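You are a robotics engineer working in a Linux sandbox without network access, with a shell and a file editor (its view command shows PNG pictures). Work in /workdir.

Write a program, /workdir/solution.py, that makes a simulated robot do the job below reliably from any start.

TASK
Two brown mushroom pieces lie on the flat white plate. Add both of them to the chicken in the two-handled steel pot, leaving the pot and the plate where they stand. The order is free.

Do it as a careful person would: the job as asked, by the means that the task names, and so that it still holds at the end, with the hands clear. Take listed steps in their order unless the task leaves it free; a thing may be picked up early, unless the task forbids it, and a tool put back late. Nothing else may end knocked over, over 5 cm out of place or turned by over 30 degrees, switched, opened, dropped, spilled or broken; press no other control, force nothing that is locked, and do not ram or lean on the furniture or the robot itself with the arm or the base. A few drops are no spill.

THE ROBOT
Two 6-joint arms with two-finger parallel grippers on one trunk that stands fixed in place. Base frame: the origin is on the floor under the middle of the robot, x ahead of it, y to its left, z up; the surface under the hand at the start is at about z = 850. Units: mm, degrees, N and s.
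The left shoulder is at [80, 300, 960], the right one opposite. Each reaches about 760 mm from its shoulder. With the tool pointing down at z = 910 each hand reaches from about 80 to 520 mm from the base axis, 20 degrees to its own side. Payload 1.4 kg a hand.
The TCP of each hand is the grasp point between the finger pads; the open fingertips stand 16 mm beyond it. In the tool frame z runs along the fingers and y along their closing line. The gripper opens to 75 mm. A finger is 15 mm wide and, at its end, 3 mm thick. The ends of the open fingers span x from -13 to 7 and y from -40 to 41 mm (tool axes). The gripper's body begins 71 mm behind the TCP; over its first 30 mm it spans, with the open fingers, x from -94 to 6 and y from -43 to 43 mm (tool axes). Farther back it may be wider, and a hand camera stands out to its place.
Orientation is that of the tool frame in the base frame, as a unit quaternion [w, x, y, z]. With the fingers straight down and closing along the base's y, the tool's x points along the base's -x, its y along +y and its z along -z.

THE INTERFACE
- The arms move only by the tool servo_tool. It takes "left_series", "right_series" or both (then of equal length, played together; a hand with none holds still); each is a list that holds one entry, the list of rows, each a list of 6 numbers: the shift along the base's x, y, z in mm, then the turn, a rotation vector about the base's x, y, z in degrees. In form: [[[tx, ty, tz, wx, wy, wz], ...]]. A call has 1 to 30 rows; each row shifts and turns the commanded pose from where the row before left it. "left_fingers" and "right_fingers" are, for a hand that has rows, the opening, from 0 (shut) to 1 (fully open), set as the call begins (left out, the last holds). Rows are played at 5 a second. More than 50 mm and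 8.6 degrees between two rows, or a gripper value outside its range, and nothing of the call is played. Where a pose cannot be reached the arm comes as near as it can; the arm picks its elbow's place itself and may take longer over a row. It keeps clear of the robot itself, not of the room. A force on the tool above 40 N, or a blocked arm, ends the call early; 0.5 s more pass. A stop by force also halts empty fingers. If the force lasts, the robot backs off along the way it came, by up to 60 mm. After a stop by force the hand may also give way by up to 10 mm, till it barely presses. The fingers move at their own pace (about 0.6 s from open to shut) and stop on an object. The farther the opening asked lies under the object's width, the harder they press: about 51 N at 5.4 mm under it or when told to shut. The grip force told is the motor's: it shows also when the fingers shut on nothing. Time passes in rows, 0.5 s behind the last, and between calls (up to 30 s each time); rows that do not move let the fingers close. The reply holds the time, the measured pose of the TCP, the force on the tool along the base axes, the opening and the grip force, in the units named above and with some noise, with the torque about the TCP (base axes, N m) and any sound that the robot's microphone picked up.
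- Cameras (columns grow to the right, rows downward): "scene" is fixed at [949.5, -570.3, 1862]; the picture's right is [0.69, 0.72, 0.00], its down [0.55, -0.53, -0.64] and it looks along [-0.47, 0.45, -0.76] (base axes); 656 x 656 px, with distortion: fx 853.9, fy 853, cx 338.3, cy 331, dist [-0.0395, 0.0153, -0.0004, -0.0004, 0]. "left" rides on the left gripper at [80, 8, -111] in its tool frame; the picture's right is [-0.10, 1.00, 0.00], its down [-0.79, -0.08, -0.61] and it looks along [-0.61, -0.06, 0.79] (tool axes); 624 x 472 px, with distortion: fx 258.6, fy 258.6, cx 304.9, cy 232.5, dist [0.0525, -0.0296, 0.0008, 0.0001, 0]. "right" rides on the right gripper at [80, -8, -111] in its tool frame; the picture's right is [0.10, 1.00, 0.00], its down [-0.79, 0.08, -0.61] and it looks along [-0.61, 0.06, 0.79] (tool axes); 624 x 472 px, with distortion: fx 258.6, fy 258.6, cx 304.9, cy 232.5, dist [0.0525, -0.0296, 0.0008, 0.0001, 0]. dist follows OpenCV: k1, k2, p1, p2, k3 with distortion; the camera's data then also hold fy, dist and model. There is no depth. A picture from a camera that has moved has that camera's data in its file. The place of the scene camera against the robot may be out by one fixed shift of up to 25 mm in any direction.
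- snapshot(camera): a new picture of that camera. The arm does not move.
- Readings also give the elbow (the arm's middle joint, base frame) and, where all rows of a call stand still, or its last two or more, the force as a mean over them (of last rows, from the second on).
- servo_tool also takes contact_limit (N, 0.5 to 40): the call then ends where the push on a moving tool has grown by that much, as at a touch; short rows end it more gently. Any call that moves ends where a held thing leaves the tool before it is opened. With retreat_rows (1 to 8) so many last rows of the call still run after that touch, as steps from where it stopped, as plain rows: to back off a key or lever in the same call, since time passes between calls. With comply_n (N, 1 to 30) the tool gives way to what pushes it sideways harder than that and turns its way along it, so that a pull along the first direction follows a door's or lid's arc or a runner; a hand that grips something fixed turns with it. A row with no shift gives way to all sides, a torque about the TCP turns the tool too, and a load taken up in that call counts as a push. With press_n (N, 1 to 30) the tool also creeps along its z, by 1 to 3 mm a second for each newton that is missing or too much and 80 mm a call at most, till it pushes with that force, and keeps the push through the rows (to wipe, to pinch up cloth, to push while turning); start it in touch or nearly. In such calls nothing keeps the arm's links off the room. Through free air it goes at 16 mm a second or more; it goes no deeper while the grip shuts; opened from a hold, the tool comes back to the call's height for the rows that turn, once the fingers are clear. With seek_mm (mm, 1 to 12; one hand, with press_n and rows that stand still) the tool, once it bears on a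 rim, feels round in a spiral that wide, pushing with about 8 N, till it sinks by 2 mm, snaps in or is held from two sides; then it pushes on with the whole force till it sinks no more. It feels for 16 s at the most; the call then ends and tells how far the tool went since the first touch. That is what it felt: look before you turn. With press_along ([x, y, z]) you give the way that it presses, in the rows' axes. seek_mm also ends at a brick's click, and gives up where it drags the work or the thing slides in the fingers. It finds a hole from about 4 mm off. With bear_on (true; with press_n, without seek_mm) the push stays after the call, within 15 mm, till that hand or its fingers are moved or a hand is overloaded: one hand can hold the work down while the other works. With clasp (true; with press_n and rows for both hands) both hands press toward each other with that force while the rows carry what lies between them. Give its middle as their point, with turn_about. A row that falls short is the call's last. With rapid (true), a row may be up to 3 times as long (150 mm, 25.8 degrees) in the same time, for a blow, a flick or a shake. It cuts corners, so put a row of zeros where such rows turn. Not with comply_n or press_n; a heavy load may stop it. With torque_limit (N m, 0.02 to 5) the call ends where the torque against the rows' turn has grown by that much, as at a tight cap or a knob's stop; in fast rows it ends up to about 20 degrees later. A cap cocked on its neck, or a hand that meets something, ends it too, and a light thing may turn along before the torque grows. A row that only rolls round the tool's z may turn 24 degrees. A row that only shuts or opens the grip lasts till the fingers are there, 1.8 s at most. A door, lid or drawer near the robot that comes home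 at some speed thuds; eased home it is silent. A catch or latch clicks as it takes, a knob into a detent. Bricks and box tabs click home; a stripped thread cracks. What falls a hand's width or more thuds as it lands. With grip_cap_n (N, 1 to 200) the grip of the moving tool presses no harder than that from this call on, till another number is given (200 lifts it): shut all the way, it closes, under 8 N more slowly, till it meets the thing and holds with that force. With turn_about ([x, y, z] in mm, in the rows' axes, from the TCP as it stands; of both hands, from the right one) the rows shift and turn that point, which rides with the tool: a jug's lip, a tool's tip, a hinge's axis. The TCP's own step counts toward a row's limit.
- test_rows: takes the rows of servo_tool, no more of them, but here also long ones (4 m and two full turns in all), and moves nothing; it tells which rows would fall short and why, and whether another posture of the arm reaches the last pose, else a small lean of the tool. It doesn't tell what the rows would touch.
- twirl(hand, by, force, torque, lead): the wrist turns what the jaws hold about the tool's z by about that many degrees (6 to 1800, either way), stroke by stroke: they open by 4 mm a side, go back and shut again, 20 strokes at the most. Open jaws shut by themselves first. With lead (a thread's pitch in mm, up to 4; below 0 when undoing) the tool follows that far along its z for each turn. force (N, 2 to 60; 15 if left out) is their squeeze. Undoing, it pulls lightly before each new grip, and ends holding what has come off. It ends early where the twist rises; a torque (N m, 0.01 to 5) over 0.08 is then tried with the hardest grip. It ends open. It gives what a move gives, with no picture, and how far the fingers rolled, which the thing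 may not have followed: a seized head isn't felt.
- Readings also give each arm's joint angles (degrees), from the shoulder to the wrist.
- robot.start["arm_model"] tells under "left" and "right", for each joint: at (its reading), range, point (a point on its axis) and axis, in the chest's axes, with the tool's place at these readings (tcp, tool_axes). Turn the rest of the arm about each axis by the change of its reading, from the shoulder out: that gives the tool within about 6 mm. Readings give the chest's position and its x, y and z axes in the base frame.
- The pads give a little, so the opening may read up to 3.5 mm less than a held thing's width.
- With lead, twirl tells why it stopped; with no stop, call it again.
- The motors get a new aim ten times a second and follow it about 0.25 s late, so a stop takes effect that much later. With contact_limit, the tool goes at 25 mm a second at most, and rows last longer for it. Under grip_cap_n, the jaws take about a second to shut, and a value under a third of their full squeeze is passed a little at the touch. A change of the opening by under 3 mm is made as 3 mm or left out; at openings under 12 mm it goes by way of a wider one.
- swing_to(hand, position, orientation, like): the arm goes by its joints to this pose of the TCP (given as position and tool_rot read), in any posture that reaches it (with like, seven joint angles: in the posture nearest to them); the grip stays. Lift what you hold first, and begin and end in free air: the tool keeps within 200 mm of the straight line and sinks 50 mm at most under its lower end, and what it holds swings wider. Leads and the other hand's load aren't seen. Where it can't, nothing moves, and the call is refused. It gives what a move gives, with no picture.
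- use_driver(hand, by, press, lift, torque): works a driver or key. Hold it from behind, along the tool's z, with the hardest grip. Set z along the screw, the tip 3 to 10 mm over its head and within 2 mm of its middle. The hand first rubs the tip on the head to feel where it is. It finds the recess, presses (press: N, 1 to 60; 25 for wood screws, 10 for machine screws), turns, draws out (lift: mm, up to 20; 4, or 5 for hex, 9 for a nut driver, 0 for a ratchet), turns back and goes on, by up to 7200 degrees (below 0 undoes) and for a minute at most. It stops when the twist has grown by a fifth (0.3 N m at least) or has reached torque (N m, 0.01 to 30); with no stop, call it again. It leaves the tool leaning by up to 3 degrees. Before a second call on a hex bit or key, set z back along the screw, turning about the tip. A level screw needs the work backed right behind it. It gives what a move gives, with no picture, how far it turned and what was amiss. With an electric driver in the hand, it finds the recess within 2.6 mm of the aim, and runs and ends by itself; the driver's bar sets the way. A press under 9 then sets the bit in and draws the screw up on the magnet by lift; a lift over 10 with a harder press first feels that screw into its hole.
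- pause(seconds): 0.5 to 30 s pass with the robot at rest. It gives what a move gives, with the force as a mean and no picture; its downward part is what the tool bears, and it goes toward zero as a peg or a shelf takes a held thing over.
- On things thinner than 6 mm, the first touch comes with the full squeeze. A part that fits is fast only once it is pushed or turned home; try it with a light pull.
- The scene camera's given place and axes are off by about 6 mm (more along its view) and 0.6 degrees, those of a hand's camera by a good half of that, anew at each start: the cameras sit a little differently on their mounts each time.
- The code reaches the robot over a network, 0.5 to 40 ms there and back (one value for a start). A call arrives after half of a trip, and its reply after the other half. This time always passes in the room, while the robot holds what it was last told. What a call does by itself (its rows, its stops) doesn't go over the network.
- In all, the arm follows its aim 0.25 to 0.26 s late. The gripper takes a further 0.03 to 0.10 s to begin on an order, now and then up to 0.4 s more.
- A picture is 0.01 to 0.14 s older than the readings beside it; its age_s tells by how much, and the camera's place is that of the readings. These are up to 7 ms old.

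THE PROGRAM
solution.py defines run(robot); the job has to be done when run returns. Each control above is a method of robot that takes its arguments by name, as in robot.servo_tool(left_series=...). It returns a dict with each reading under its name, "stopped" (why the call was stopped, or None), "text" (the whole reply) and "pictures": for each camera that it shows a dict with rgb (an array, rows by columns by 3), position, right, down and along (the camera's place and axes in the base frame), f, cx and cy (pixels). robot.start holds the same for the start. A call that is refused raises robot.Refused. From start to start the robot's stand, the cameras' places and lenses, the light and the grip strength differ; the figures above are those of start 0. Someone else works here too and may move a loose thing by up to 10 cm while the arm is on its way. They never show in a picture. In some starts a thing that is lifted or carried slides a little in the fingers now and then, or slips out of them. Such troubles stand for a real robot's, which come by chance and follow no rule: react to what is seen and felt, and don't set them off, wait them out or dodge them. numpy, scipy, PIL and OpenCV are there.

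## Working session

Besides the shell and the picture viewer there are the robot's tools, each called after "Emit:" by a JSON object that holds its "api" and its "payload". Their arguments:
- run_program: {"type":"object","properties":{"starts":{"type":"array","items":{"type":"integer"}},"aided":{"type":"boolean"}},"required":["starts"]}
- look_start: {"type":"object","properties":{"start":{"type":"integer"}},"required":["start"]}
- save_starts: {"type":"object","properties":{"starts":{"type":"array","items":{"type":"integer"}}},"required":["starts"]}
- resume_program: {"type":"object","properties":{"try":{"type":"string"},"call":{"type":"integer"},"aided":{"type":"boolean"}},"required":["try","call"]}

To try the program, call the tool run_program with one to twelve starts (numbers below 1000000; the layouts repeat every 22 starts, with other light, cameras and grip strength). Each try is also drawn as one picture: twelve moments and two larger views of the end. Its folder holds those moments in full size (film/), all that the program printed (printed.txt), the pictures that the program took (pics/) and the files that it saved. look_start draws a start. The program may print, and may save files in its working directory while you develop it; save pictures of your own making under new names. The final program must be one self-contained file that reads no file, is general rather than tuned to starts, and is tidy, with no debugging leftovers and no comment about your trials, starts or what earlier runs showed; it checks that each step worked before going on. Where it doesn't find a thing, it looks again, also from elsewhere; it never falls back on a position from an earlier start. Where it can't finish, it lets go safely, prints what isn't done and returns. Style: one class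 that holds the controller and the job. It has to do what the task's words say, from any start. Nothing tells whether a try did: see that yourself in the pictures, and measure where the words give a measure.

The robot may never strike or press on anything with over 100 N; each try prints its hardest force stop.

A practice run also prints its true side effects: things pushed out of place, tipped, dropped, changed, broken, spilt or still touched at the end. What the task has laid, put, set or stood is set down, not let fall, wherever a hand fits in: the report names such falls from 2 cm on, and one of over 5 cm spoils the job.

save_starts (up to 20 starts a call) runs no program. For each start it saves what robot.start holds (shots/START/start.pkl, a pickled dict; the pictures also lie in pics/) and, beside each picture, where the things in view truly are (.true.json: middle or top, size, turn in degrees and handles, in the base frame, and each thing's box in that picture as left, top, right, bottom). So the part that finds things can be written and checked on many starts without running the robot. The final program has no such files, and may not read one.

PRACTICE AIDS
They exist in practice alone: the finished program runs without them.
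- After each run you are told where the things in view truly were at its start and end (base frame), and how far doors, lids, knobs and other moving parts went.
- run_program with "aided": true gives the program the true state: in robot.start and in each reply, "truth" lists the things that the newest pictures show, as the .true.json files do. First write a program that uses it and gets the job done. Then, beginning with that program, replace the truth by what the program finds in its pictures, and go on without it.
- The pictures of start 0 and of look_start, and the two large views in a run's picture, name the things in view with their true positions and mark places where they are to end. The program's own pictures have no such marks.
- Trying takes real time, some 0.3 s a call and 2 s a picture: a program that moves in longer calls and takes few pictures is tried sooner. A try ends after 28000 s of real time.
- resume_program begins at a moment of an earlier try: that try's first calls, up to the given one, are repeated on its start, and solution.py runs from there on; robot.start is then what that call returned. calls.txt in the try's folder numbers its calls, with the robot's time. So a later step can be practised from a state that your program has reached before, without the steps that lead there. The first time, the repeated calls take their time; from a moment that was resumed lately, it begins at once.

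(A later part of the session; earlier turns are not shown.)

Emit:
{"api": "run_program", "payload": {"starts": [21,22,23,24,25,26,27,28,29,30]}}

```text
start 21: the program ran to its end; ended at 192 s after 139 calls; force stops 0; side effects: none; picture: runs/022_start21/film.png
truly, at the start (base frame, mm): mushroom piece middle [471.0, 149.0, 863.0], turned -90.0 degrees; mushroom piece middle [468.0, 90.0, 862.0], turned -90.0 degrees; side plate middle [470.0, 120.0, 860.0], turned -90.0 degrees; chicken piece middle [538.0, -167.0, 908.0], turned -98.0 degrees; chicken piece middle [573.0, -193.0, 904.0], turned -151.0 degrees; chicken piece middle [551.0, -152.0, 866.0], turned -69.0 degrees; chicken piece middle [584.0, -191.0, 865.0], turned -24.0 degrees; chicken piece middle [561.0, -141.0, 897.0], turned -84.0 degrees; chicken piece middle [597.0, -161.0, 890.0], turned -140.0 degrees; chicken piece middle [549.0, -104.0, 869.0], turned -114.0 degrees; chicken piece middle [535.0, -94.0, 892.0], turned -123.0 degrees; ginger slice middle [588.0, -128.0, 889.0], turned -93.0 degrees; chicken piece middle [639.0, -200.0, 892.0], turned -156.0 degrees; chicken piece middle [634.0, -191.0, 866.0], turned 20.0 degrees; chicken piece middle [575.0, -104.0, 896.0], turned -60.0 degrees; ginger slice middle [611.0, -138.0, 903.0], turned -1.0 degrees
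truly, at the end (base frame, mm): mushroom piece middle [592.0, -145.0, 912.0], turned -156.0 degrees; mushroom piece middle [581.0, -92.0, 911.0], turned -53.0 degrees; chicken piece middle [538.0, -167.0, 907.0], turned -97.0 degrees; chicken piece middle [535.0, -94.0, 892.0], turned -124.0 degrees; chicken piece middle [561.0, -141.0, 897.0], turned -84.0 degrees; chicken piece middle [549.0, -104.0, 869.0], turned -114.0 degrees; chicken piece middle [551.0, -152.0, 866.0], turned -69.0 degrees; chicken piece middle [565.0, -75.0, 892.0], turned -132.0 degrees; chicken piece middle [575.0, -103.0, 895.0], turned -60.0 degrees; chicken piece middle [573.0, -193.0, 904.0], turned -151.0 degrees; chicken piece middle [595.0, -68.0, 896.0], turned -68.0 degrees; chicken piece middle [597.0, -162.0, 890.0], turned -140.0 degrees; chicken piece middle [586.0, -70.0, 869.0], turned -162.0 degrees; chicken piece middle [592.0, -114.0, 869.0], turned -128.0 degrees; chicken piece middle [584.0, -191.0, 865.0], turned -24.0 degrees; ginger slice middle [611.0, -138.0, 902.0], turned -1.0 degrees
Both mushroom pieces are in the pot.

start 22: the program ran to its end; ended at 204 s after 149 calls; force stops 0; side effects: none; picture: runs/022_start22/film.png
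truly, at the start (base frame, mm): mushroom piece middle [421.0, 149.0, 863.0], turned -90.0 degrees; mushroom piece middle [418.0, 90.0, 862.0], turned -90.0 degrees; chicken piece middle [488.0, -167.0, 908.0], turned -98.0 degrees; chicken piece middle [523.0, -193.0, 904.0], turned -151.0 degrees; chicken piece middle [534.0, -191.0, 865.0], turned -24.0 degrees; side plate middle [420.0, 120.0, 860.0], turned -90.0 degrees; chicken piece middle [501.0, -152.0, 866.0], turned -69.0 degrees; chicken piece middle [511.0, -141.0, 897.0], turned -84.0 degrees; chicken piece middle [547.0, -161.0, 890.0], turned -140.0 degrees; chicken piece middle [589.0, -200.0, 892.0], turned -156.0 degrees; chicken piece middle [584.0, -191.0, 866.0], turned 20.0 degrees; chicken piece middle [499.0, -104.0, 869.0], turned -114.0 degrees; ginger slice middle [538.0, -128.0, 889.0], turned -93.0 degrees; chicken piece middle [485.0, -94.0, 892.0], turned -123.0 degrees; ginger slice middle [561.0, -138.0, 903.0], turned -1.0 degrees; chicken piece middle [542.0, -114.0, 869.0], turned -128.0 degrees
truly, at the end (base frame, mm): mushroom piece middle [530.0, -96.0, 912.0], turned -160.0 degrees; mushroom piece middle [540.0, -139.0, 908.0], turned -95.0 degrees; chicken piece middle [485.0, -94.0, 892.0], turned -123.0 degrees; chicken piece middle [488.0, -167.0, 907.0], turned -95.0 degrees; chicken piece middle [511.0, -141.0, 897.0], turned -84.0 degrees; chicken piece middle [499.0, -104.0, 869.0], turned -114.0 degrees; chicken piece middle [516.0, -76.0, 892.0], turned -133.0 degrees; chicken piece middle [501.0, -152.0, 866.0], turned -69.0 degrees; chicken piece middle [525.0, -104.0, 896.0], turned -60.0 degrees; chicken piece middle [523.0, -193.0, 904.0], turned -151.0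 degrees; ginger slice middle [538.0, -128.0, 889.0], turned -93.0 degrees; chicken piece middle [545.0, -68.0, 896.0], turned -69.0 degrees; chicken piece middle [536.0, -70.0, 869.0], turned -162.0 degrees; chicken piece middle [547.0, -161.0, 890.0], turned -140.0 degrees; chicken piece middle [542.0, -114.0, 869.0], turned -128.0 degrees; ginger slice middle [561.0, -138.0, 903.0], turned -1.0 degrees
Both mushroom pieces are in the pot.

start 23: the program ran to its end; ended at 200 s after 144 calls; force stops 0; side effects: none; picture: runs/022_start23/film.png
truly, at the start (base frame, mm): mushroom piece middle [471.0, 99.0, 863.0], turned -90.0 degrees; mushroom piece middle [468.0, 40.0, 862.0], turned -90.0 degrees; side plate middle [470.0, 70.0, 860.0], turned -90.0 degrees; steel pot middle [610.0, -180.0, 901.0], turned -90.0 degrees; chicken piece middle [639.0, -250.0, 892.0], turned -156.0 degrees; chicken piece middle [625.0, -170.0, 897.0], turned -18.0 degrees; chicken piece middle [595.0, -118.0, 896.0], turned -69.0 degrees; chicken piece middle [615.0, -133.0, 910.0], turned -97.0 degrees; chicken piece middle [669.0, -227.0, 879.0], turned -75.0 degrees; chicken piece middle [673.0, -207.0, 866.0], turned 64.0 degrees; right ring key middle [662.0, 430.0, 856.0], slid to -0.0 (shut 0.0, open 2.0); chicken piece middle [667.0, -182.0, 895.0], turned -37.0 degrees; chicken piece middle [636.0, -121.0, 874.0], turned 156.0 degrees; chicken piece middle [650.0, -132.0, 910.0], turned -112.0 degrees; chicken piece middle [672.0, -158.0, 873.0], turned 112.0 degrees; trivet middle [675.0, 100.0, 859.0], turned -90.0 degrees
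truly, at the end (base frame, mm): mushroom piece middle [579.0, -146.0, 913.0], turned -139.0 degrees; mushroom piece middle [603.0, -210.0, 915.0], turned -82.0 degrees; chicken piece middle [538.0, -217.0, 906.0], turned -95.0 degrees; chicken piece middle [535.0, -144.0, 892.0], turned -124.0 degrees; chicken piece middle [561.0, -191.0, 897.0], turned -84.0 degrees; chicken piece middle [549.0, -154.0, 869.0], turned -114.0 degrees; chicken piece middle [565.0, -126.0, 892.0], turned -133.0 degrees; chicken piece middle [573.0, -243.0, 904.0], turned -151.0 degrees; chicken piece middle [575.0, -153.0, 895.0], turned -60.0 degrees; ginger slice middle [590.0, -185.0, 879.0], turned -91.0 degrees; chicken piece middle [597.0, -212.0, 890.0], turned -140.0 degrees; ginger slice middle [611.0, -188.0, 903.0], turned 0.0 degrees; chicken piece middle [595.0, -118.0, 896.0], turned -68.0 degrees; chicken piece middle [592.0, -164.0, 869.0], turned -128.0 degrees; steel pot middle [610.0, -180.0, 901.0], turned -90.0 degrees; chicken piece middle [615.0, -133.0, 909.0], turned -98.0 degrees
truly, parts that move: right ring key slides from 0 (shut) to 2 (open) mm: -0 at the start, -0 to -0 on the way, -0 at the end; hob plus key slides from 0 (shut) to 2 (open) mm: -0 at the start, -0 to -0 on the way, -0 at the end
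Both mushroom pieces are in the pot.

start 24: the program ran to its end; ended at 207 s after 156 calls; force stops 0; side effects: none; picture: runs/022_start24/film.png
truly, at the start (base frame, mm): mushroom piece middle [471.0, 149.0, 863.0], turned -90.0 degrees; mushroom piece middle [468.0, 90.0, 862.0], turned -90.0 degrees; side plate middle [470.0, 120.0, 860.0], turned -90.0 degrees; chicken piece middle [538.0, -167.0, 908.0], turned -98.0 degrees; chicken piece middle [573.0, -193.0, 904.0], turned -151.0 degrees; chicken piece middle [561.0, -141.0, 897.0], turned -84.0 degrees; chicken piece middle [597.0, -161.0, 890.0], turned -140.0 degrees; chicken piece middle [549.0, -104.0, 869.0], turned -114.0 degrees; ginger slice middle [588.0, -128.0, 889.0], turned -93.0 degrees; chicken piece middle [639.0, -200.0, 892.0], turned -156.0 degrees; chicken piece middle [575.0, -104.0, 896.0], turned -60.0 degrees; chicken piece middle [592.0, -114.0, 869.0], turned -128.0 degrees; ginger slice middle [611.0, -138.0, 903.0], turned -1.0 degrees; steel pot middle [610.0, -130.0, 901.0], turned -90.0 degrees; chicken piece middle [566.0, -76.0, 892.0], turned -133.0 degrees; chicken piece middle [640.0, -155.0, 880.0], turned -133.0 degrees
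truly, at the end (base frame, mm): mushroom piece middle [580.0, -96.0, 912.0], turned -165.0 degrees; mushroom piece middle [601.0, -164.0, 915.0], turned -68.0 degrees; chicken piece middle [538.0, -167.0, 907.0], turned -95.0 degrees; chicken piece middle [561.0, -141.0, 897.0], turned -84.0 degrees; chicken piece middle [549.0, -104.0, 869.0], turned -114.0 degrees; chicken piece middle [566.0, -76.0, 892.0], turned -133.0 degrees; chicken piece middle [575.0, -104.0, 896.0], turned -60.0 degrees; chicken piece middle [573.0, -193.0, 904.0], turned -151.0 degrees; ginger slice middle [588.0, -128.0, 888.0], turned -94.0 degrees; chicken piece middle [597.0, -161.0, 890.0], turned -140.0 degrees; chicken piece middle [595.0, -68.0, 896.0], turned -68.0 degrees; chicken piece middle [592.0, -114.0, 869.0], turned -128.0 degrees; chicken piece middle [586.0, -70.0, 869.0], turned -162.0 degrees; ginger slice middle [611.0, -138.0, 903.0], turned -1.0 degrees; steel pot middle [610.0, -130.0, 901.0], turned -90.0 degrees; chicken piece middle [615.0, -83.0, 910.0], turned -97.0 degrees
truly, parts that move: right ring key slides from 0 (shut) to 2 (open) mm: -0 at the start, -0 to -0 on the way, -0 at the end; hob plus key slides from 0 (shut) to 2 (open) mm: -0 at the start, -0 to -0 on the way, -0 at the end; left food cupboard door turns from 0 (shut) to 108 (open) degrees: 0 at the start, 0 to 0 on the way, 0 at the end
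Both mushroom pieces are in the pot.

start 25: the program ran to its end; ended at 193 s after 137 calls; force stops 0; side effects: none; picture: runs/022_start25/film.png
truly, at the start (base frame, mm): mushroom piece middle [421.0, 149.0, 863.0], turned -90.0 degrees; pot top [560.0, -130.0, 854.0], turned -90.0 degrees; mushroom piece middle [418.0, 90.0, 862.0], turned -90.0 degrees; chicken piece middle [488.0, -167.0, 908.0], turned -98.0 degrees; chicken piece middle [523.0, -193.0, 904.0], turned -151.0 degrees; chicken piece middle [534.0, -191.0, 865.0], turned -24.0 degrees; side plate middle [420.0, 120.0, 860.0], turned -90.0 degrees; chicken piece middle [511.0, -141.0, 897.0], turned -84.0 degrees; chicken piece middle [547.0, -161.0, 890.0], turned -140.0 degrees; chicken piece middle [589.0, -200.0, 892.0], turned -156.0 degrees; chicken piece middle [499.0, -104.0, 869.0], turned -114.0 degrees; ginger slice middle [538.0, -128.0, 889.0], turned -93.0 degrees; chicken piece middle [485.0, -94.0, 892.0], turned -123.0 degrees; ginger slice middle [561.0, -138.0, 903.0], turned -1.0 degrees; chicken piece middle [542.0, -114.0, 869.0], turned -128.0 degrees; steel pot middle [560.0, -130.0, 901.0], turned -90.0 degrees
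truly, at the end (base frame, mm): mushroom piece middle [523.0, -89.0, 910.0], turned -164.0 degrees; pot top [560.0, -130.0, 854.0], turned -90.0 degrees; mushroom piece middle [553.0, -162.0, 915.0], turned -73.0 degrees; chicken piece middle [485.0, -94.0, 892.0], turned -124.0 degrees; chicken piece middle [488.0, -167.0, 906.0], turned -95.0 degrees; chicken piece middle [511.0, -141.0, 897.0], turned -84.0 degrees; chicken piece middle [499.0, -104.0, 869.0], turned -114.0 degrees; chicken piece middle [516.0, -76.0, 892.0], turned -133.0 degrees; chicken piece middle [525.0, -104.0, 896.0], turned -60.0 degrees; chicken piece middle [523.0, -193.0, 904.0], turned -151.0 degrees; ginger slice middle [538.0, -128.0, 888.0], turned -94.0 degrees; chicken piece middle [545.0, -68.0, 896.0], turned -68.0 degrees; chicken piece middle [535.0, -70.0, 869.0], turned -162.0 degrees; chicken piece middle [547.0, -162.0, 890.0], turned -140.0 degrees; chicken piece middle [542.0, -114.0, 869.0], turned -128.0 degrees; ginger slice middle [561.0, -138.0, 903.0], turned -1.0 degrees
Both mushroom pieces are in the pot.

start 26: the program ran to its end; ended at 187 s after 137 calls; force stops 0; side effects: none; picture: runs/022_start26/film.png
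truly, at the start (base frame, mm): mushroom piece middle [471.0, 99.0, 863.0], turned -90.0 degrees; pot top [610.0, -180.0, 854.0], turned -90.0 degrees; mushroom piece middle [468.0, 40.0, 862.0], turned -90.0 degrees; chicken piece middle [538.0, -217.0, 908.0], turned -98.0 degrees; chicken piece middle [573.0, -243.0, 904.0], turned -151.0 degrees; chicken piece middle [561.0, -191.0, 897.0], turned -84.0 degrees; chicken piece middle [535.0, -144.0, 892.0], turned -123.0 degrees; chicken piece middle [549.0, -154.0, 869.0], turned -114.0 degrees; chicken piece middle [597.0, -211.0, 890.0], turned -140.0 degrees; ginger slice middle [588.0, -178.0, 889.0], turned -93.0 degrees; chicken piece middle [575.0, -154.0, 896.0], turned -60.0 degrees; chicken piece middle [592.0, -164.0, 869.0], turned -128.0 degrees; ginger slice middle [611.0, -188.0, 903.0], turned -1.0 degrees; chicken piece middle [566.0, -126.0, 892.0], turned -133.0 degrees; side plate middle [470.0, 70.0, 860.0], turned -90.0 degrees; steel pot middle [610.0, -180.0, 901.0], turned -90.0 degrees
truly, at the end (base frame, mm): mushroom piece middle [584.0, -137.0, 913.0], turned -134.0 degrees; pot top [610.0, -180.0, 854.0], turned -90.0 degrees; mushroom piece middle [602.0, -210.0, 915.0], turned -79.0 degrees; chicken piece middle [535.0, -144.0, 892.0], turned -124.0 degrees; chicken piece middle [538.0, -217.0, 906.0], turned -95.0 degrees; chicken piece middle [549.0, -154.0, 869.0], turned -114.0 degrees; chicken piece middle [561.0, -191.0, 897.0], turned -84.0 degrees; chicken piece middle [566.0, -126.0, 892.0], turned -133.0 degrees; chicken piece middle [575.0, -153.0, 895.0], turned -60.0 degrees; chicken piece middle [573.0, -243.0, 904.0], turned -151.0 degrees; ginger slice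 middle [588.0, -178.0, 888.0], turned -95.0 degrees; chicken piece middle [595.0, -118.0, 896.0], turned -69.0 degrees; chicken piece middle [586.0, -120.0, 869.0], turned -162.0 degrees; chicken piece middle [592.0, -164.0, 869.0], turned -128.0 degrees; chicken piece middle [597.0, -212.0, 890.0], turned -140.0 degrees; ginger slice middle [611.0, -188.0, 903.0], turned -1.0 degrees
Both mushroom pieces are in the pot.

start 27: the program ran to its end; ended at 268 s after 237 calls; force stops 0; side effects: none; picture: runs/022_start27/film.png
truly, at the start (base frame, mm): mushroom piece middle [471.0, 149.0, 863.0], turned -90.0 degrees; mushroom piece middle [468.0, 90.0, 862.0], turned -90.0 degrees; side plate middle [470.0, 120.0, 860.0], turned -90.0 degrees; chicken piece middle [597.0, -161.0, 890.0], turned -140.0 degrees; chicken piece middle [535.0, -94.0, 892.0], turned -123.0 degrees; chicken piece middle [549.0, -104.0, 869.0], turned -114.0 degrees; ginger slice middle [588.0, -128.0, 889.0], turned -93.0 degrees; chicken piece middle [639.0, -200.0, 892.0], turned -156.0 degrees; chicken piece middle [575.0, -104.0, 896.0], turned -60.0 degrees; ginger slice middle [611.0, -138.0, 903.0], turned -1.0 degrees; steel pot middle [610.0, -130.0, 901.0], turned -90.0 degrees; chicken piece middle [566.0, -76.0, 892.0], turned -133.0 degrees; chicken piece middle [640.0, -155.0, 880.0], turned -133.0 degrees; chicken piece middle [625.0, -120.0, 897.0], turned -18.0 degrees; chicken piece middle [669.0, -177.0, 879.0], turned -75.0 degrees; chicken piece middle [595.0, -68.0, 896.0], turned -69.0 degrees
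truly, at the end (base frame, mm): mushroom piece middle [575.0, -91.0, 911.0], turned -142.0 degrees; mushroom piece middle [590.0, -140.0, 907.0], turned -98.0 degrees; chicken piece middle [538.0, -167.0, 906.0], turned -95.0 degrees; chicken piece middle [535.0, -94.0, 892.0], turned -124.0 degrees; chicken piece middle [561.0, -141.0, 897.0], turned -83.0 degrees; chicken piece middle [549.0, -104.0, 869.0], turned -114.0 degrees; chicken piece middle [566.0, -76.0, 892.0], turned -133.0 degrees; chicken piece middle [575.0, -103.0, 895.0], turned -60.0 degrees; chicken piece middle [573.0, -193.0, 903.0], turned -151.0 degrees; ginger slice middle [588.0, -128.0, 886.0], turned -95.0 degrees; chicken piece middle [595.0, -68.0, 896.0], turned -68.0 degrees; chicken piece middle [597.0, -162.0, 889.0], turned -140.0 degrees; chicken piece middle [592.0, -114.0, 869.0], turned -128.0 degrees; ginger slice middle [611.0, -138.0, 902.0], turned -2.0 degrees; steel pot middle [610.0, -130.0, 901.0], turned -90.0 degrees; chicken piece middle [615.0, -83.0, 909.0], turned -97.0 degrees
truly, parts that move: right ring key slides from 0 (shut) to 2 (open) mm: -0 at the start, -0 to -0 on the way, -0 at the end; hob plus key slides from 0 (shut) to 2 (open) mm: -0 at the start, -0 to -0 on the way, -0 at the end; left food cupboard door turns from 0 (shut) to 108 (open) degrees: 0 at the start, 0 to 0 on the way, 0 at the end
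Both mushroom pieces are in the pot.

start 28: the program ran to its end; ended at 204 s after 150 calls; force stops 0; side effects: none; picture: runs/022_start28/film.png
truly, at the start (base frame, mm): mushroom piece middle [421.0, 149.0, 863.0], turned -90.0 degrees; pot top [560.0, -130.0, 854.0], turned -90.0 degrees; mushroom piece middle [418.0, 90.0, 862.0], turned -90.0 degrees; chicken piece middle [488.0, -167.0, 908.0], turned -98.0 degrees; chicken piece middle [523.0, -193.0, 904.0], turned -151.0 degrees; side plate middle [420.0, 120.0, 860.0], turned -90.0 degrees; chicken piece middle [511.0, -141.0, 897.0], turned -84.0 degrees; chicken piece middle [547.0, -161.0, 890.0], turned -140.0 degrees; chicken piece middle [499.0, -104.0, 869.0], turned -114.0 degrees; chicken piece middle [485.0, -94.0, 892.0], turned -123.0 degrees; ginger slice middle [538.0, -128.0, 889.0], turned -93.0 degrees; ginger slice middle [561.0, -138.0, 903.0], turned -1.0 degrees; chicken piece middle [542.0, -114.0, 869.0], turned -128.0 degrees; steel pot middle [560.0, -130.0, 901.0], turned -90.0 degrees; chicken piece middle [525.0, -104.0, 896.0], turned -60.0 degrees; chicken piece middle [574.0, -140.0, 869.0], turned 51.0 degrees
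truly, at the end (base frame, mm): mushroom piece middle [531.0, -91.0, 913.0], turned -129.0 degrees; pot top [560.0, -130.0, 854.0], turned -90.0 degrees; mushroom piece middle [556.0, -162.0, 915.0], turned -79.0 degrees; chicken piece middle [485.0, -94.0, 892.0], turned -123.0 degrees; chicken piece middle [488.0, -167.0, 906.0], turned -95.0 degrees; chicken piece middle [511.0, -141.0, 897.0], turned -84.0 degrees; chicken piece middle [499.0, -104.0, 869.0], turned -114.0 degrees; chicken piece middle [516.0, -76.0, 892.0], turned -133.0 degrees; chicken piece middle [525.0, -104.0, 896.0], turned -60.0 degrees; chicken piece middle [523.0, -193.0, 904.0], turned -151.0 degrees; ginger slice middle [538.0, -128.0, 888.0], turned -94.0 degrees; chicken piece middle [545.0, -68.0, 896.0], turned -69.0 degrees; chicken piece middle [547.0, -161.0, 890.0], turned -140.0 degrees; chicken piece middle [536.0, -70.0, 869.0], turned -162.0 degrees; ginger slice middle [561.0, -138.0, 903.0], turned -1.0 degrees; chicken piece middle [542.0, -114.0, 869.0], turned -128.0 degrees
Both mushroom pieces are in the pot.

start 29: the program ran to its end; ended at 207 s after 150 calls; force stops 0; side effects: none; picture: runs/022_start29/film.png
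truly, at the start (base frame, mm): mushroom piece middle [471.0, 99.0, 863.0], turned -90.0 degrees; pot top [610.0, -180.0, 854.0], turned -90.0 degrees; mushroom piece middle [468.0, 40.0, 862.0], turned -90.0 degrees; chicken piece middle [573.0, -243.0, 904.0], turned -151.0 degrees; chicken piece middle [561.0, -191.0, 897.0], turned -84.0 degrees; chicken piece middle [535.0, -144.0, 892.0], turned -123.0 degrees; chicken piece middle [549.0, -154.0, 869.0], turned -114.0 degrees; chicken piece middle [597.0, -211.0, 890.0], turned -140.0 degrees; ginger slice middle [588.0, -178.0, 889.0], turned -93.0 degrees; chicken piece middle [575.0, -154.0, 896.0], turned -60.0 degrees; chicken piece middle [592.0, -164.0, 869.0], turned -128.0 degrees; ginger slice middle [611.0, -188.0, 903.0], turned -1.0 degrees; chicken piece middle [566.0, -126.0, 892.0], turned -133.0 degrees; steel pot middle [610.0, -180.0, 901.0], turned -90.0 degrees; side plate middle [470.0, 70.0, 860.0], turned -90.0 degrees; chicken piece middle [634.0, -241.0, 866.0], turned 20.0 degrees
truly, at the end (base frame, mm): mushroom piece middle [603.0, -213.0, 914.0], turned -159.0 degrees; pot top [610.0, -180.0, 854.0], turned -90.0 degrees; mushroom piece middle [583.0, -142.0, 911.0], turned -46.0 degrees; chicken piece middle [535.0, -144.0, 892.0], turned -123.0 degrees; chicken piece middle [538.0, -217.0, 907.0], turned -95.0 degrees; chicken piece middle [549.0, -154.0, 869.0], turned -114.0 degrees; chicken piece middle [561.0, -191.0, 897.0], turned -84.0 degrees; chicken piece middle [566.0, -126.0, 892.0], turned -133.0 degrees; chicken piece middle [575.0, -154.0, 896.0], turned -60.0 degrees; chicken piece middle [573.0, -243.0, 904.0], turned -151.0 degrees; ginger slice middle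 [588.0, -178.0, 888.0], turned -94.0 degrees; chicken piece middle [595.0, -118.0, 896.0], turned -69.0 degrees; chicken piece middle [586.0, -120.0, 869.0], turned -162.0 degrees; chicken piece middle [592.0, -164.0, 869.0], turned -128.0 degrees; chicken piece middle [597.0, -211.0, 890.0], turned -140.0 degrees; chicken piece middle [615.0, -133.0, 910.0], turned -97.0 degrees
truly, parts that move: right ring key slides from 0 (shut) to 2 (open) mm: -0 at the start, -0 to -0 on the way, -0 at the end; hob plus key slides from 0 (shut) to 2 (open) mm: -0 at the start, -0 to -0 on the way, -0 at the end; hob power key slides from 0 (shut) to 2 (open) mm: -0 at the start, -0 to -0 on the way, -0 at the end; left food cupboard door turns from 0 (shut) to 108 (open) degrees: 0 at the start, 0 to 0 on the way, 0 at the end
Both mushroom pieces are in the pot.

start 30: the program ran to its end; ended at 205 s after 152 calls; force stops 0; side effects: none; picture: runs/022_start30/film.png
truly, at the start (base frame, mm): mushroom piece middle [471.0, 149.0, 863.0], turned -90.0 degrees; mushroom piece middle [468.0, 90.0, 862.0], turned -90.0 degrees; side plate middle [470.0, 120.0, 860.0], turned -90.0 degrees; chicken piece middle [538.0, -167.0, 908.0], turned -98.0 degrees; chicken piece middle [573.0, -193.0, 904.0], turned -151.0 degrees; chicken piece middle [551.0, -152.0, 866.0], turned -69.0 degrees; chicken piece middle [584.0, -191.0, 865.0], turned -24.0 degrees; chicken piece middle [561.0, -141.0, 897.0], turned -84.0 degrees; chicken piece middle [597.0, -161.0, 890.0], turned -140.0 degrees; chicken piece middle [535.0, -94.0, 892.0], turned -123.0 degrees; chicken piece middle [549.0, -104.0, 869.0], turned -114.0 degrees; ginger slice middle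 [588.0, -128.0, 889.0], turned -93.0 degrees; chicken piece middle [639.0, -200.0, 892.0], turned -156.0 degrees; chicken piece middle [634.0, -191.0, 866.0], turned 20.0 degrees; chicken piece middle [575.0, -104.0, 896.0], turned -60.0 degrees; chicken piece middle [592.0, -114.0, 869.0], turned -128.0 degrees
truly, at the end (base frame, mm): mushroom piece middle [580.0, -97.0, 913.0], turned -155.0 degrees; mushroom piece middle [599.0, -165.0, 917.0], turned -79.0 degrees; chicken piece middle [538.0, -167.0, 907.0], turned -95.0 degrees; chicken piece middle [535.0, -94.0, 892.0], turned -123.0 degrees; chicken piece middle [561.0, -141.0, 897.0], turned -84.0 degrees; chicken piece middle [549.0, -104.0, 869.0], turned -114.0 degrees; chicken piece middle [551.0, -152.0, 866.0], turned -69.0 degrees; chicken piece middle [566.0, -76.0, 892.0], turned -133.0 degrees; chicken piece middle [575.0, -103.0, 896.0], turned -60.0 degrees; chicken piece middle [573.0, -193.0, 903.0], turned -151.0 degrees; ginger slice middle [588.0, -128.0, 888.0], turned -95.0 degrees; chicken piece middle [597.0, -162.0, 890.0], turned -140.0 degrees; chicken piece middle [595.0, -68.0, 896.0], turned -69.0 degrees; chicken piece middle [586.0, -70.0, 869.0], turned -162.0 degrees; chicken piece middle [592.0, -114.0, 869.0], turned -128.0 degrees; ginger slice middle [611.0, -138.0, 903.0], turned -1.0 degrees
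Both mushroom pieces are in the pot.
```

```bash
cd /workdir; for s in 21 22 23 24 25 26 27 28 29 30; do echo "== $s"; grep -E '^(PINCH|SPOT|LOWERED|STOP|GROWTH)' runs/022_start$s/log.txt | cut -c1-130; done
```

```text
== 21
LOWERED open [ 0.6 -0.5  1.3] [-4.8 -4.1 -0.4] 53.0 0.1 early 0.0
PINCH breadth 30.6 risk 0.1 w 28.2 f 5.2 off [1.7 0.6 1. ]
SPOT [581.4 -93.3 910.5] [-33.6  38.1 -38.5] [50. 30. -0.] overhang 3.5 w 28.2
LOWERED held [ 0.6 -0.  -1.4] [ 0.3  0.  -1.2] 28.2 5.5 early 0.0
GROWTH 15.0
LOWERED open [0.5 0.3 0.3] [-6.4 -5.5 -0.7] 34.9 0.1 early 0.0
PINCH breadth 11.4 risk 0.1 w 12.9 f 5.0 off [2.  2.  0.3]
SPOT [ 592.3 -146.2  912.3] [-20.4 -14.6 -38.8] [15. 30.  0.] overhang 2.8 w 12.9
LOWERED held [-1.  -1.2 -1.4] [8.2 2.9 1.2] 12.9 4.7 early 0.0
GROWTH 17.2
== 22
LOWERED open [0.8 2.  1.7] [2.9 4.1 2.1] 34.9 0.0 early 0.0
PINCH breadth 12.3 risk 0.2 w 14.4 f 3.5 off [ 0.1  2.  -0.7]
SPOT [526.5 -94.8 913. ] [-30.3  32.9 -38.4] [25. 30.  0.] overhang 1.8 w 14.4
LOWERED held [-0.4 -0.2 -0.6] [4.8 1.3 1.5] 14.4 3.1 early 0.0
GROWTH 11.2
LOWERED open [0.8 0.5 1.8] [ 0.5 -0.1  1.6] 53.4 0.1 early 0.0
PINCH breadth 31.2 risk 0.2 w 30.7 f 2.0 off [ 0.4 -0.2 -1.9]
SPOT [ 536.2 -140.9  910.2] [-20.3 -12.9 -41.7] [20. 30.  0.] overhang 0.6 w 30.7
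LOWERED held [0.4 0.2 0.4] [2.9 1.3 1.5] 30.7 1.4 early 0.0
GROWTH 17.2
== 23
LOWERED open [3.5 3.4 2.3] [-11.7  -8.3  -1.3] 33.4 0.1 early 2.1
PINCH breadth 10.1 risk 0.2 w 13.8 f 6.5 off [3.5 4.  2.7]
SPOT [ 582.6 -145.7  912.3] [-32.   36.6 -40.7] [35. 30.  0.] overhang 0.4 w 13.8
LOWERED held [ 0.9 -1.8 -0.7] [6.7 1.9 1.4] 13.6 6.9 early 2.4
GROWTH 12.0
LOWERED open [-1.4 -1.1  0.4] [-5.4 -3.9  0.6] 50.8 0.0 early 0.0
PINCH breadth 28.8 risk 0.2 w 30.1 f 2.0 off [0.5 0.7 0.2]
SPOT [ 605.2 -210.5  915.5] [-10.5 -28.4 -36.1] [10. 30.  0.] overhang 2.7 w 30.1
LOWERED held [-0.4 -0.8 -0.4] [2.  1.1 0.8] 30.1 2.6 early 0.0
GROWTH 19.5
== 24
LOWERED open [ 2.2 -0.1  3.3] [-8.1 -7.2  0. ] 33.5 0.1 early 2.3
PINCH breadth 9.9 risk 0.2 w 13.3 f 4.6 off [3.4 0.9 2.7]
SPOT [586.9 -97.4 912.6] [-30.3  35.1 -40.8] [20. 30.  0.] overhang 0.0 w 13.3
LOWERED held [ 1.8 -1.6  5.8] [-2.9 -0.6 -2.7] 13.3 4.9 early 2.5
GROWTH 10.5
LOWERED open [0.8 1.6 1.1] [-6.4 -6.  -0.8] 52.6 0.2 early 0.0
PINCH breadth 29.8 risk 0.4 w 30.2 f 1.8 off [2.1 1.6 0.6]
SPOT [ 609.3 -163.2  917.6] [ -8.4 -30.6 -33.4] [15. 30.  0.] overhang 3.1 w 30.2
LOWERED held [-0.   0.  -1.8] [7.1 1.3 2. ] 30.2 2.1 early 0.0
GROWTH 14.2
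== 25
LOWERED open [-0.7 -1.1  1.1] [-5.4 -7.  -0.9] 33.8 0.1 early 0.0
PINCH breadth 11.4 risk 0.3 w 13.5 f 4.8 off [-0.3  2.5  1.1]
SPOT [528.7 -93.5 912.4] [-31.9  38.4 -37.7] [40. 30. -0.] overhang 3.6 w 13.5
LOWERED held [-0.2 -1.2  0.8] [3.7 1.4 0.8] 13.5 5.1 early 0.0
GROWTH 12.0
LOWERED open [ 1.3 -0.5  0.7] [0.4 0.4 1.3] 52.9 0.0 early 0.0
PINCH breadth 29.8 risk 0.2 w 29.7 f 3.1 off [ 1.7  0.2 -0.8]
SPOT [ 552.7 -164.   915.3] [ -8.4 -32.6 -35.2] [15. 30.  0.] overhang 1.7 w 29.7
LOWERED held [-0.4 -0.3  0.7] [6.  0.5 1.2] 29.7 3.5 early 0.0
GROWTH 18.8
== 26
LOWERED open [ 1.8 -2.   0.2] [5.6 2.3 1. ] 32.6 0.0 early 0.0
PINCH breadth 11.3 risk 0.3 w 13.3 f 3.3 off [ 1.9 -2.3  0.3]
SPOT [ 582.8 -142.3  911.4] [-31.9  38.4 -39.1] [40. 30. -0.] overhang 2.8 w 13.3
LOWERED held [-0.4 -0.1 -3.2] [8.3 1.4 2.3] 13.3 3.4 early 0.0
GROWTH 15.8
LOWERED open [1.7 1.5 0.7] [-4.4 -5.8 -0.1] 52.7 0.1 early 0.0
PINCH breadth 29.0 risk 0.1 w 28.6 f 4.5 off [2.8 1.4 0.2]
SPOT [ 606.4 -210.8  914.8] [ -8.5 -30.4 -35.6] [10. 30.  0.] overhang 2.7 w 28.6
LOWERED held [-1.  -0.1  3.4] [4.5 0.5 1.3] 28.6 4.1 early 6.4
GROWTH 20.2
== 27
LOWERED open [0.6 1.1 1.5] [5.3 2.9 4. ] 36.2 0.5 early 0.0
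PINCH breadth 11.9 risk 0.1 w 14.1 f 4.1 off [0.7 3.6 2.1]
SPOT [580.4 -90.1 913.2] [-31.9  38.4 -37.6] [40. 30. -0.] overhang 4.6 w 14.1
LOWERED held [-0.  -1.3 -3.3] [6.4 2.3 1.1] 14.1 4.5 early 0.0
GROWTH 12.0
LOWERED open [ 0.7  1.2 -1.3] [3.2 5.8 3.6] 50.6 0.1 early 0.0
PINCH breadth 29.8 risk 0.2 w 30.7 f 2.0 off [ 1.1 -1.  -1.3]
SPOT [ 592.6 -143.   909.9] [-20.4 -14.6 -40.5] [15. 30.  0.] overhang 1.2 w 30.7
LOWERED held [-0.5 -0.6 -4. ] [5.2 1.7 2.3] 30.9 2.1 early 0.0
GROWTH 15.0
== 28
LOWERED open [2.1 3.1 0.9] [5.2 4.4 4.3] 35.1 0.1 early 0.0
PINCH breadth 13.3 risk 0.2 w 13.9 f 3.8 off [-1.6  2.4  0.5]
SPOT [534.1 -93.2 912.9] [-31.8  38.2 -38.5] [45. 30.  0.] overhang 3.0 w 13.9
LOWERED held [-0.1 -1.2 -2.6] [3.2 1.7 1.2] 13.6 4.0 early 0.0
GROWTH 12.0
LOWERED open [-0.4  0.4 -0.5] [ 0.  -0.5  1.6] 51.6 0.1 early 0.0
PINCH breadth 30.7 risk 0.2 w 30.2 f 2.6 off [ 0.6  1.1 -2. ]
SPOT [ 559.3 -161.5  910.4] [ -8.4 -30.6 -37.6] [15. 30.  0.] overhang 0.5 w 30.2
LOWERED held [ 0.2 -0.2 -1.5] [ 3.  -0.6  1.3] 30.2 3.0 early 0.0
GROWTH 22.5
== 29
LOWERED open [ 0.1 -0.2  0.2] [-3.6 -2.1  0.7] 52.4 0.1 early 0.0
PINCH breadth 29.9 risk 0.1 w 30.1 f 2.5 off [ 0.6 -0.   0.8]
SPOT [ 581.7 -142.9  911.8] [-31.6  38.1 -38.4] [50. 30. -0.] overhang 3.3 w 30.1
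LOWERED held [-0.9 -0.5 -1.8] [6.6 1.4 1.7] 30.1 2.3 early 0.0
GROWTH 15.0
LOWERED open [-1.6 -1.   0.1] [-5.5 -4.7 -1. ] 33.5 0.2 early 0.0
PINCH breadth 11.6 risk 0.3 w 12.7 f 5.7 off [ 0.1 -0.5  0.3]
SPOT [ 602.1 -211.5  915.4] [-10.5 -30.4 -35.4] [10. 30.  0.] overhang 2.8 w 12.7
LOWERED held [ 0.6 -1.1  1.7] [6.8 0.4 1.8] 12.7 5.6 early 0.0
GROWTH 18.8
== 30
LOWERED open [-0.1 -0.5  1.9] [-4.4 -3.6 -0.4] 33.9 0.0 early 0.0
PINCH breadth 12.0 risk 0.1 w 14.0 f 1.4 off [0.1 1.3 1.5]
SPOT [ 588.6 -103.3  916.8] [-30.3  31.1 -37.5] [20. 30.  0.] overhang 4.0 w 14.0
LOWERED held [ 0.3 -1.   1.9] [6.4 2.9 1.6] 14.0 1.5 early 0.0
GROWTH 12.8
LOWERED open [2.3 0.5 3.2] [-6.5 -6.5 -1.5] 49.6 0.0 early 2.1
PINCH breadth 28.2 risk 0.2 w 28.6 f 4.0 off [1.9 0.7 0.3]
SPOT [ 609.5 -165.7  912.2] [ -8.4 -30.6 -36.8] [15. 30.  0.] overhang 0.0 w 28.6
LOWERED held [-0.6 -1.3  0.9] [7.5 2.1 2.6] 28.6 5.0 early 0.0
GROWTH 15.0
```

```bash
cd /workdir && grep -E 'fingers|PINCH|PRE|GRASP' runs/022_start27/log.txt | cut -c1-110 | head -120
```

```text
  t6.3 fingers 4.0 -> 3.5 0.0 tip [ 388.8 -297.5  994.5]
  t28.1 fingers 75.0 -> 74.6 0.2 tip [ 475.4 -165.3 1043.5]
GRASP [473.9 154.  858.7] [80. 38.  0.] area 278 risk 0.3 [-0.7 -4.9 -2.5]
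  t33.0 fingers 32.7 -> 33.1 0.0 tip [ 409.7   88.2 1023.7]
GRASP [470.8 152.7 860.4] [80. 38.  0.] area 343 risk 0.2 [-1.  -4.9 -2.5]
  t38.8 fingers 35.6 -> 36.2 0.1 tip [458.8  65.6 965.5]
  t41.5 fingers 34.4 -> 36.2 0.1 tip [462.7  98.  917.1]
PRE est [3.7 1.  1.5] seen at est height [1.  1.  1.5] at tip+6 [-11.6   0.3   6. ] 14 18
  t49.5 fingers 34.1 -> 36.2 0.5 tip [469.1 148.  861.5]
  t52.3 fingers 34.1 -> 36.2 0.0 tip [469.  148.  861.5]
  t53.0 fingers 34.1 -> 36.2 0.0 tip [469.  148.  861.5]
  t53.7 fingers 34.1 -> 36.2 0.2 tip [469.  148.  861.5]
  t54.5 fingers 34.1 -> 36.2 0.6 tip [469.  148.  861.5]
  t57.3 fingers 34.1 -> 36.2 0.0 tip [469.  148.1 861.5]
  t58.0 fingers 34.1 -> 36.2 0.1 tip [469.1 148.1 861.5]
  t58.8 fingers 34.1 -> 36.2 0.0 tip [469.1 148.1 861.5]
  t59.5 fingers 34.1 -> 36.2 0.2 tip [469.1 148.1 861.5]
  t60.3 fingers 34.1 -> 36.2 0.1 tip [469.1 148.1 861.6]
  t61.0 fingers 34.1 -> 36.2 0.0 tip [469.1 148.1 861.6]
  t61.8 fingers 34.1 -> 36.2 0.1 tip [469.1 148.1 861.6]
  t62.5 fingers 34.1 -> 36.2 0.1 tip [469.1 148.1 861.6]
  t63.2 fingers 34.1 -> 36.2 0.0 tip [469.1 148.1 861.6]
  t64.0 fingers 34.1 -> 36.2 0.0 tip [469.1 148.1 861.6]
  t64.7 fingers 34.1 -> 36.2 0.1 tip [469.1 148.2 861.5]
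  t65.5 fingers 34.1 -> 36.2 0.1 tip [469.1 148.3 861.5]
  t66.2 fingers 34.1 -> 36.2 0.0 tip [469.1 148.3 861.5]
  t67.0 fingers 34.1 -> 36.2 0.1 tip [469.1 148.3 861.5]
  t67.7 fingers 34.1 -> 36.2 0.1 tip [469.1 148.3 861.5]
  t68.5 fingers 34.1 -> 36.2 0.0 tip [469.1 148.3 861.5]
  t69.2 fingers 34.1 -> 36.2 0.1 tip [469.1 148.3 861.5]
  t69.9 fingers 34.1 -> 36.2 0.1 tip [469.1 148.3 861.5]
  t70.7 fingers 34.1 -> 36.2 0.1 tip [469.1 148.3 861.5]
  t71.4 fingers 34.1 -> 36.2 0.1 tip [469.1 148.3 861.5]
  t72.2 fingers 34.1 -> 36.2 0.1 tip [469.1 148.3 861.5]
  t72.9 fingers 34.1 -> 36.2 0.1 tip [469.1 148.3 861.5]
  t73.7 fingers 34.1 -> 36.2 0.1 tip [469.1 148.3 861.5]
  t74.4 fingers 34.1 -> 36.2 0.1 tip [469.1 148.3 861.5]
  t75.1 fingers 34.1 -> 36.2 0.1 tip [469.1 148.3 861.5]
  t75.9 fingers 34.1 -> 36.2 0.1 tip [469.1 148.4 861.5]
  t76.6 fingers 34.1 -> 36.2 0.1 tip [469.1 148.4 861.5]
  t77.4 fingers 34.1 -> 36.2 0.1 tip [469.2 148.4 861.5]
  t78.1 fingers 34.1 -> 36.2 0.1 tip [469.2 148.4 861.5]
  t78.9 fingers 34.1 -> 36.2 0.1 tip [469.2 148.4 861.5]
  t79.6 fingers 34.1 -> 36.2 0.1 tip [469.2 148.4 861.5]
  t80.3 fingers 34.1 -> 36.2 0.2 tip [469.2 148.4 861.5]
  t81.1 fingers 34.1 -> 36.2 0.1 tip [469.2 148.4 861.5]
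  t81.8 fingers 34.1 -> 36.2 0.0 tip [469.2 148.4 861.5]
  t82.6 fingers 34.1 -> 36.2 0.0 tip [469.2 148.4 861.5]
  t83.3 fingers 34.1 -> 36.2 0.0 tip [469.2 148.4 861.5]
  t84.1 fingers 34.1 -> 36.2 0.0 tip [469.2 148.4 861.5]
  t84.8 fingers 34.1 -> 36.2 0.0 tip [469.2 148.4 861.5]
  t85.6 fingers 34.1 -> 36.2 0.1 tip [469.2 148.4 861.5]
  t86.3 fingers 34.1 -> 36.2 0.1 tip [469.2 148.4 861.5]
  t87.0 fingers 34.1 -> 36.2 0.1 tip [469.2 148.4 861.5]
  t87.8 fingers 34.1 -> 36.2 0.0 tip [469.2 148.4 861.5]
  t88.5 fingers 34.1 -> 36.2 0.1 tip [469.2 148.5 861.5]
  t89.3 fingers 34.1 -> 36.2 0.0 tip [469.2 148.5 861.5]
  t90.0 fingers 34.1 -> 36.2 0.0 tip [469.2 148.5 861.5]
  t90.8 fingers 34.1 -> 36.2 0.0 tip [469.2 148.5 861.5]
  t91.5 fingers 34.1 -> 36.2 0.1 tip [469.2 148.5 861.5]
  t92.2 fingers 34.1 -> 36.2 0.0 tip [469.2 148.5 861.5]
  t93.0 fingers 34.1 -> 36.2 0.0 tip [469.2 148.5 861.5]
  t93.7 fingers 34.1 -> 36.2 0.0 tip [469.2 148.5 861.5]
  t94.5 fingers 34.1 -> 36.2 0.1 tip [469.2 148.5 861.5]
  t95.2 fingers 34.1 -> 36.2 0.1 tip [469.2 148.5 861.5]
  t96.0 fingers 34.1 -> 36.2 0.0 tip [469.2 148.5 861.5]
  t96.7 fingers 34.1 -> 36.2 0.1 tip [469.2 148.5 861.5]
  t97.5 fingers 34.1 -> 36.2 0.0 tip [469.2 148.5 861.5]
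  t98.2 fingers 34.1 -> 36.2 0.1 tip [469.2 148.5 861.5]
  t98.9 fingers 34.1 -> 36.2 0.1 tip [469.3 148.5 861.5]
  t99.7 fingers 34.1 -> 36.2 0.0 tip [469.3 148.5 861.5]
  t100.4 fingers 34.1 -> 36.2 0.1 tip [469.3 148.5 861.5]
  t101.2 fingers 34.1 -> 36.2 0.0 tip [469.3 148.5 861.5]
  t101.9 fingers 34.1 -> 36.2 0.1 tip [469.3 148.5 861.5]
  t102.7 fingers 34.1 -> 36.2 0.1 tip [469.3 148.6 861.5]
  t103.4 fingers 34.1 -> 36.2 0.1 tip [469.3 148.6 861.5]
  t104.1 fingers 34.1 -> 36.2 0.0 tip [469.4 148.6 861.5]
  t104.9 fingers 34.1 -> 36.2 0.1 tip [469.4 148.6 861.5]
  t105.6 fingers 34.1 -> 36.2 0.0 tip [469.4 148.6 861.5]
  t106.4 fingers 34.1 -> 36.2 0.0 tip [469.4 148.6 861.5]
  t107.1 fingers 34.1 -> 36.2 0.0 tip [469.4 148.6 861.5]
  t107.9 fingers 34.1 -> 36.2 0.0 tip [469.4 148.6 861.5]
  t108.6 fingers 34.1 -> 36.2 0.0 tip [469.4 148.6 861.5]
  t109.3 fingers 34.1 -> 36.2 0.0 tip [469.4 148.6 861.5]
  t110.1 fingers 34.1 -> 36.2 0.0 tip [469.4 148.6 861.5]
  t110.8 fingers 34.1 -> 36.2 0.1 tip [469.3 148.6 861.5]
  t111.6 fingers 34.1 -> 36.2 0.1 tip [469.3 148.6 861.5]
  t112.3 fingers 34.1 -> 36.2 0.1 tip [469.3 148.6 861.5]
  t113.1 fingers 34.1 -> 36.2 0.0 tip [469.3 148.6 861.5]
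  t113.8 fingers 34.1 -> 36.0 0.1 tip [469.3 148.6 861.5]
  t114.6 fingers 33.9 -> 33.1 0.0 tip [468.6 148.6 861.3]
  t115.3 fingers 31.0 -> 30.1 0.2 tip [468.4 148.6 861.4]
  t116.6 fingers 28.0 -> 27.0 0.1 tip [468.2 148.8 861.4]
  t117.3 fingers 24.9 -> 24.2 0.0 tip [468.3 149.  861.3]
  t118.0 fingers 22.1 -> 21.1 0.1 tip [468.7 149.3 861.2]
  t119.3 fingers 19.0 -> 18.1 0.3 tip [468.2 149.5 861.3]
  t122.1 fingers 16.0 -> 15.2 0.7 tip [468.4 149.7 861. ]
  t125.1 fingers 19.2 -> 19.2 0.1 tip [468.8 149.6 861.1]
  t126.4 fingers 17.1 -> 16.2 0.1 tip [468.6 149.8 861.1]
  t127.8 fingers 14.1 -> 14.1 4.1 tip [469.1 150.5 862.2]
PINCH breadth 11.9 risk 0.1 w 14.1 f 4.1 off [0.7 3.6 2.1]
  t142.2 fingers 18.1 -> 17.9 0.1 tip [579.1 -92.1 910.4]
  t143.5 fingers 21.9 -> 22.1 0.1 tip [579.1 -92.1 910.4]
  t144.3 fingers 26.1 -> 25.9 0.1 tip [579.1 -92.  910.5]
  t147.4 fingers 4.0 -> 4.2 0.0 tip [ 578.2  -91.1 1004.9]
  t170.9 fingers 75.0 -> 74.7 0.1 tip [ 502.2 -135.8 1039.9]
GRASP [469.4  90.6 861.6] [10. 30.  0.] area 452 risk 1.0 [-3.9 -0.7 -2.5]
  t175.2 fingers 53.8 -> 53.8 0.0 tip [ 410.4   36.3 1022.6]
GRASP [469.3  89.8 862.2] [10. 30.  0.] area 525 risk 0.3 [-4.  -0.4 -2.5]
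  t179.1 fingers 52.2 -> 53.8 0.0 tip [394.3  79.  980.9]
  t182.0 fingers 51.8 -> 50.7 0.1 tip [424.1  83.6 924.9]
PRE est [ 4.1 -1.   3.9] seen at est height [ 0.2 -0.7  3.9] at tip+6 [-3.9 -0.9  6. ] 24 35
  t189.9 fingers 48.5 -> 47.7 0.1 tip [465.3  89.  858.9]
  t191.2 fingers 45.6 -> 44.6 0.1 tip [465.2  88.6 859. ]
  t191.9 fingers 42.5 -> 41.6 0.1 tip [465.4  88.2 859. ]
  t193.2 fingers 39.5 -> 38.6 0.1 tip [465.4  87.9 859. ]
  t193.9 fingers 36.5 -> 35.5 0.0 tip [465.4  87.8 859. ]
  t195.2 fingers 33.4 -> 32.5 0.1 tip [465.7  87.8 859.1]
  t195.9 fingers 36.5 -> 36.5 0.1 tip [465.2  87.7 858.8]
  t197.2 fingers 34.4 -> 33.4 0.1 tip [465.3  87.8 859. ]
```

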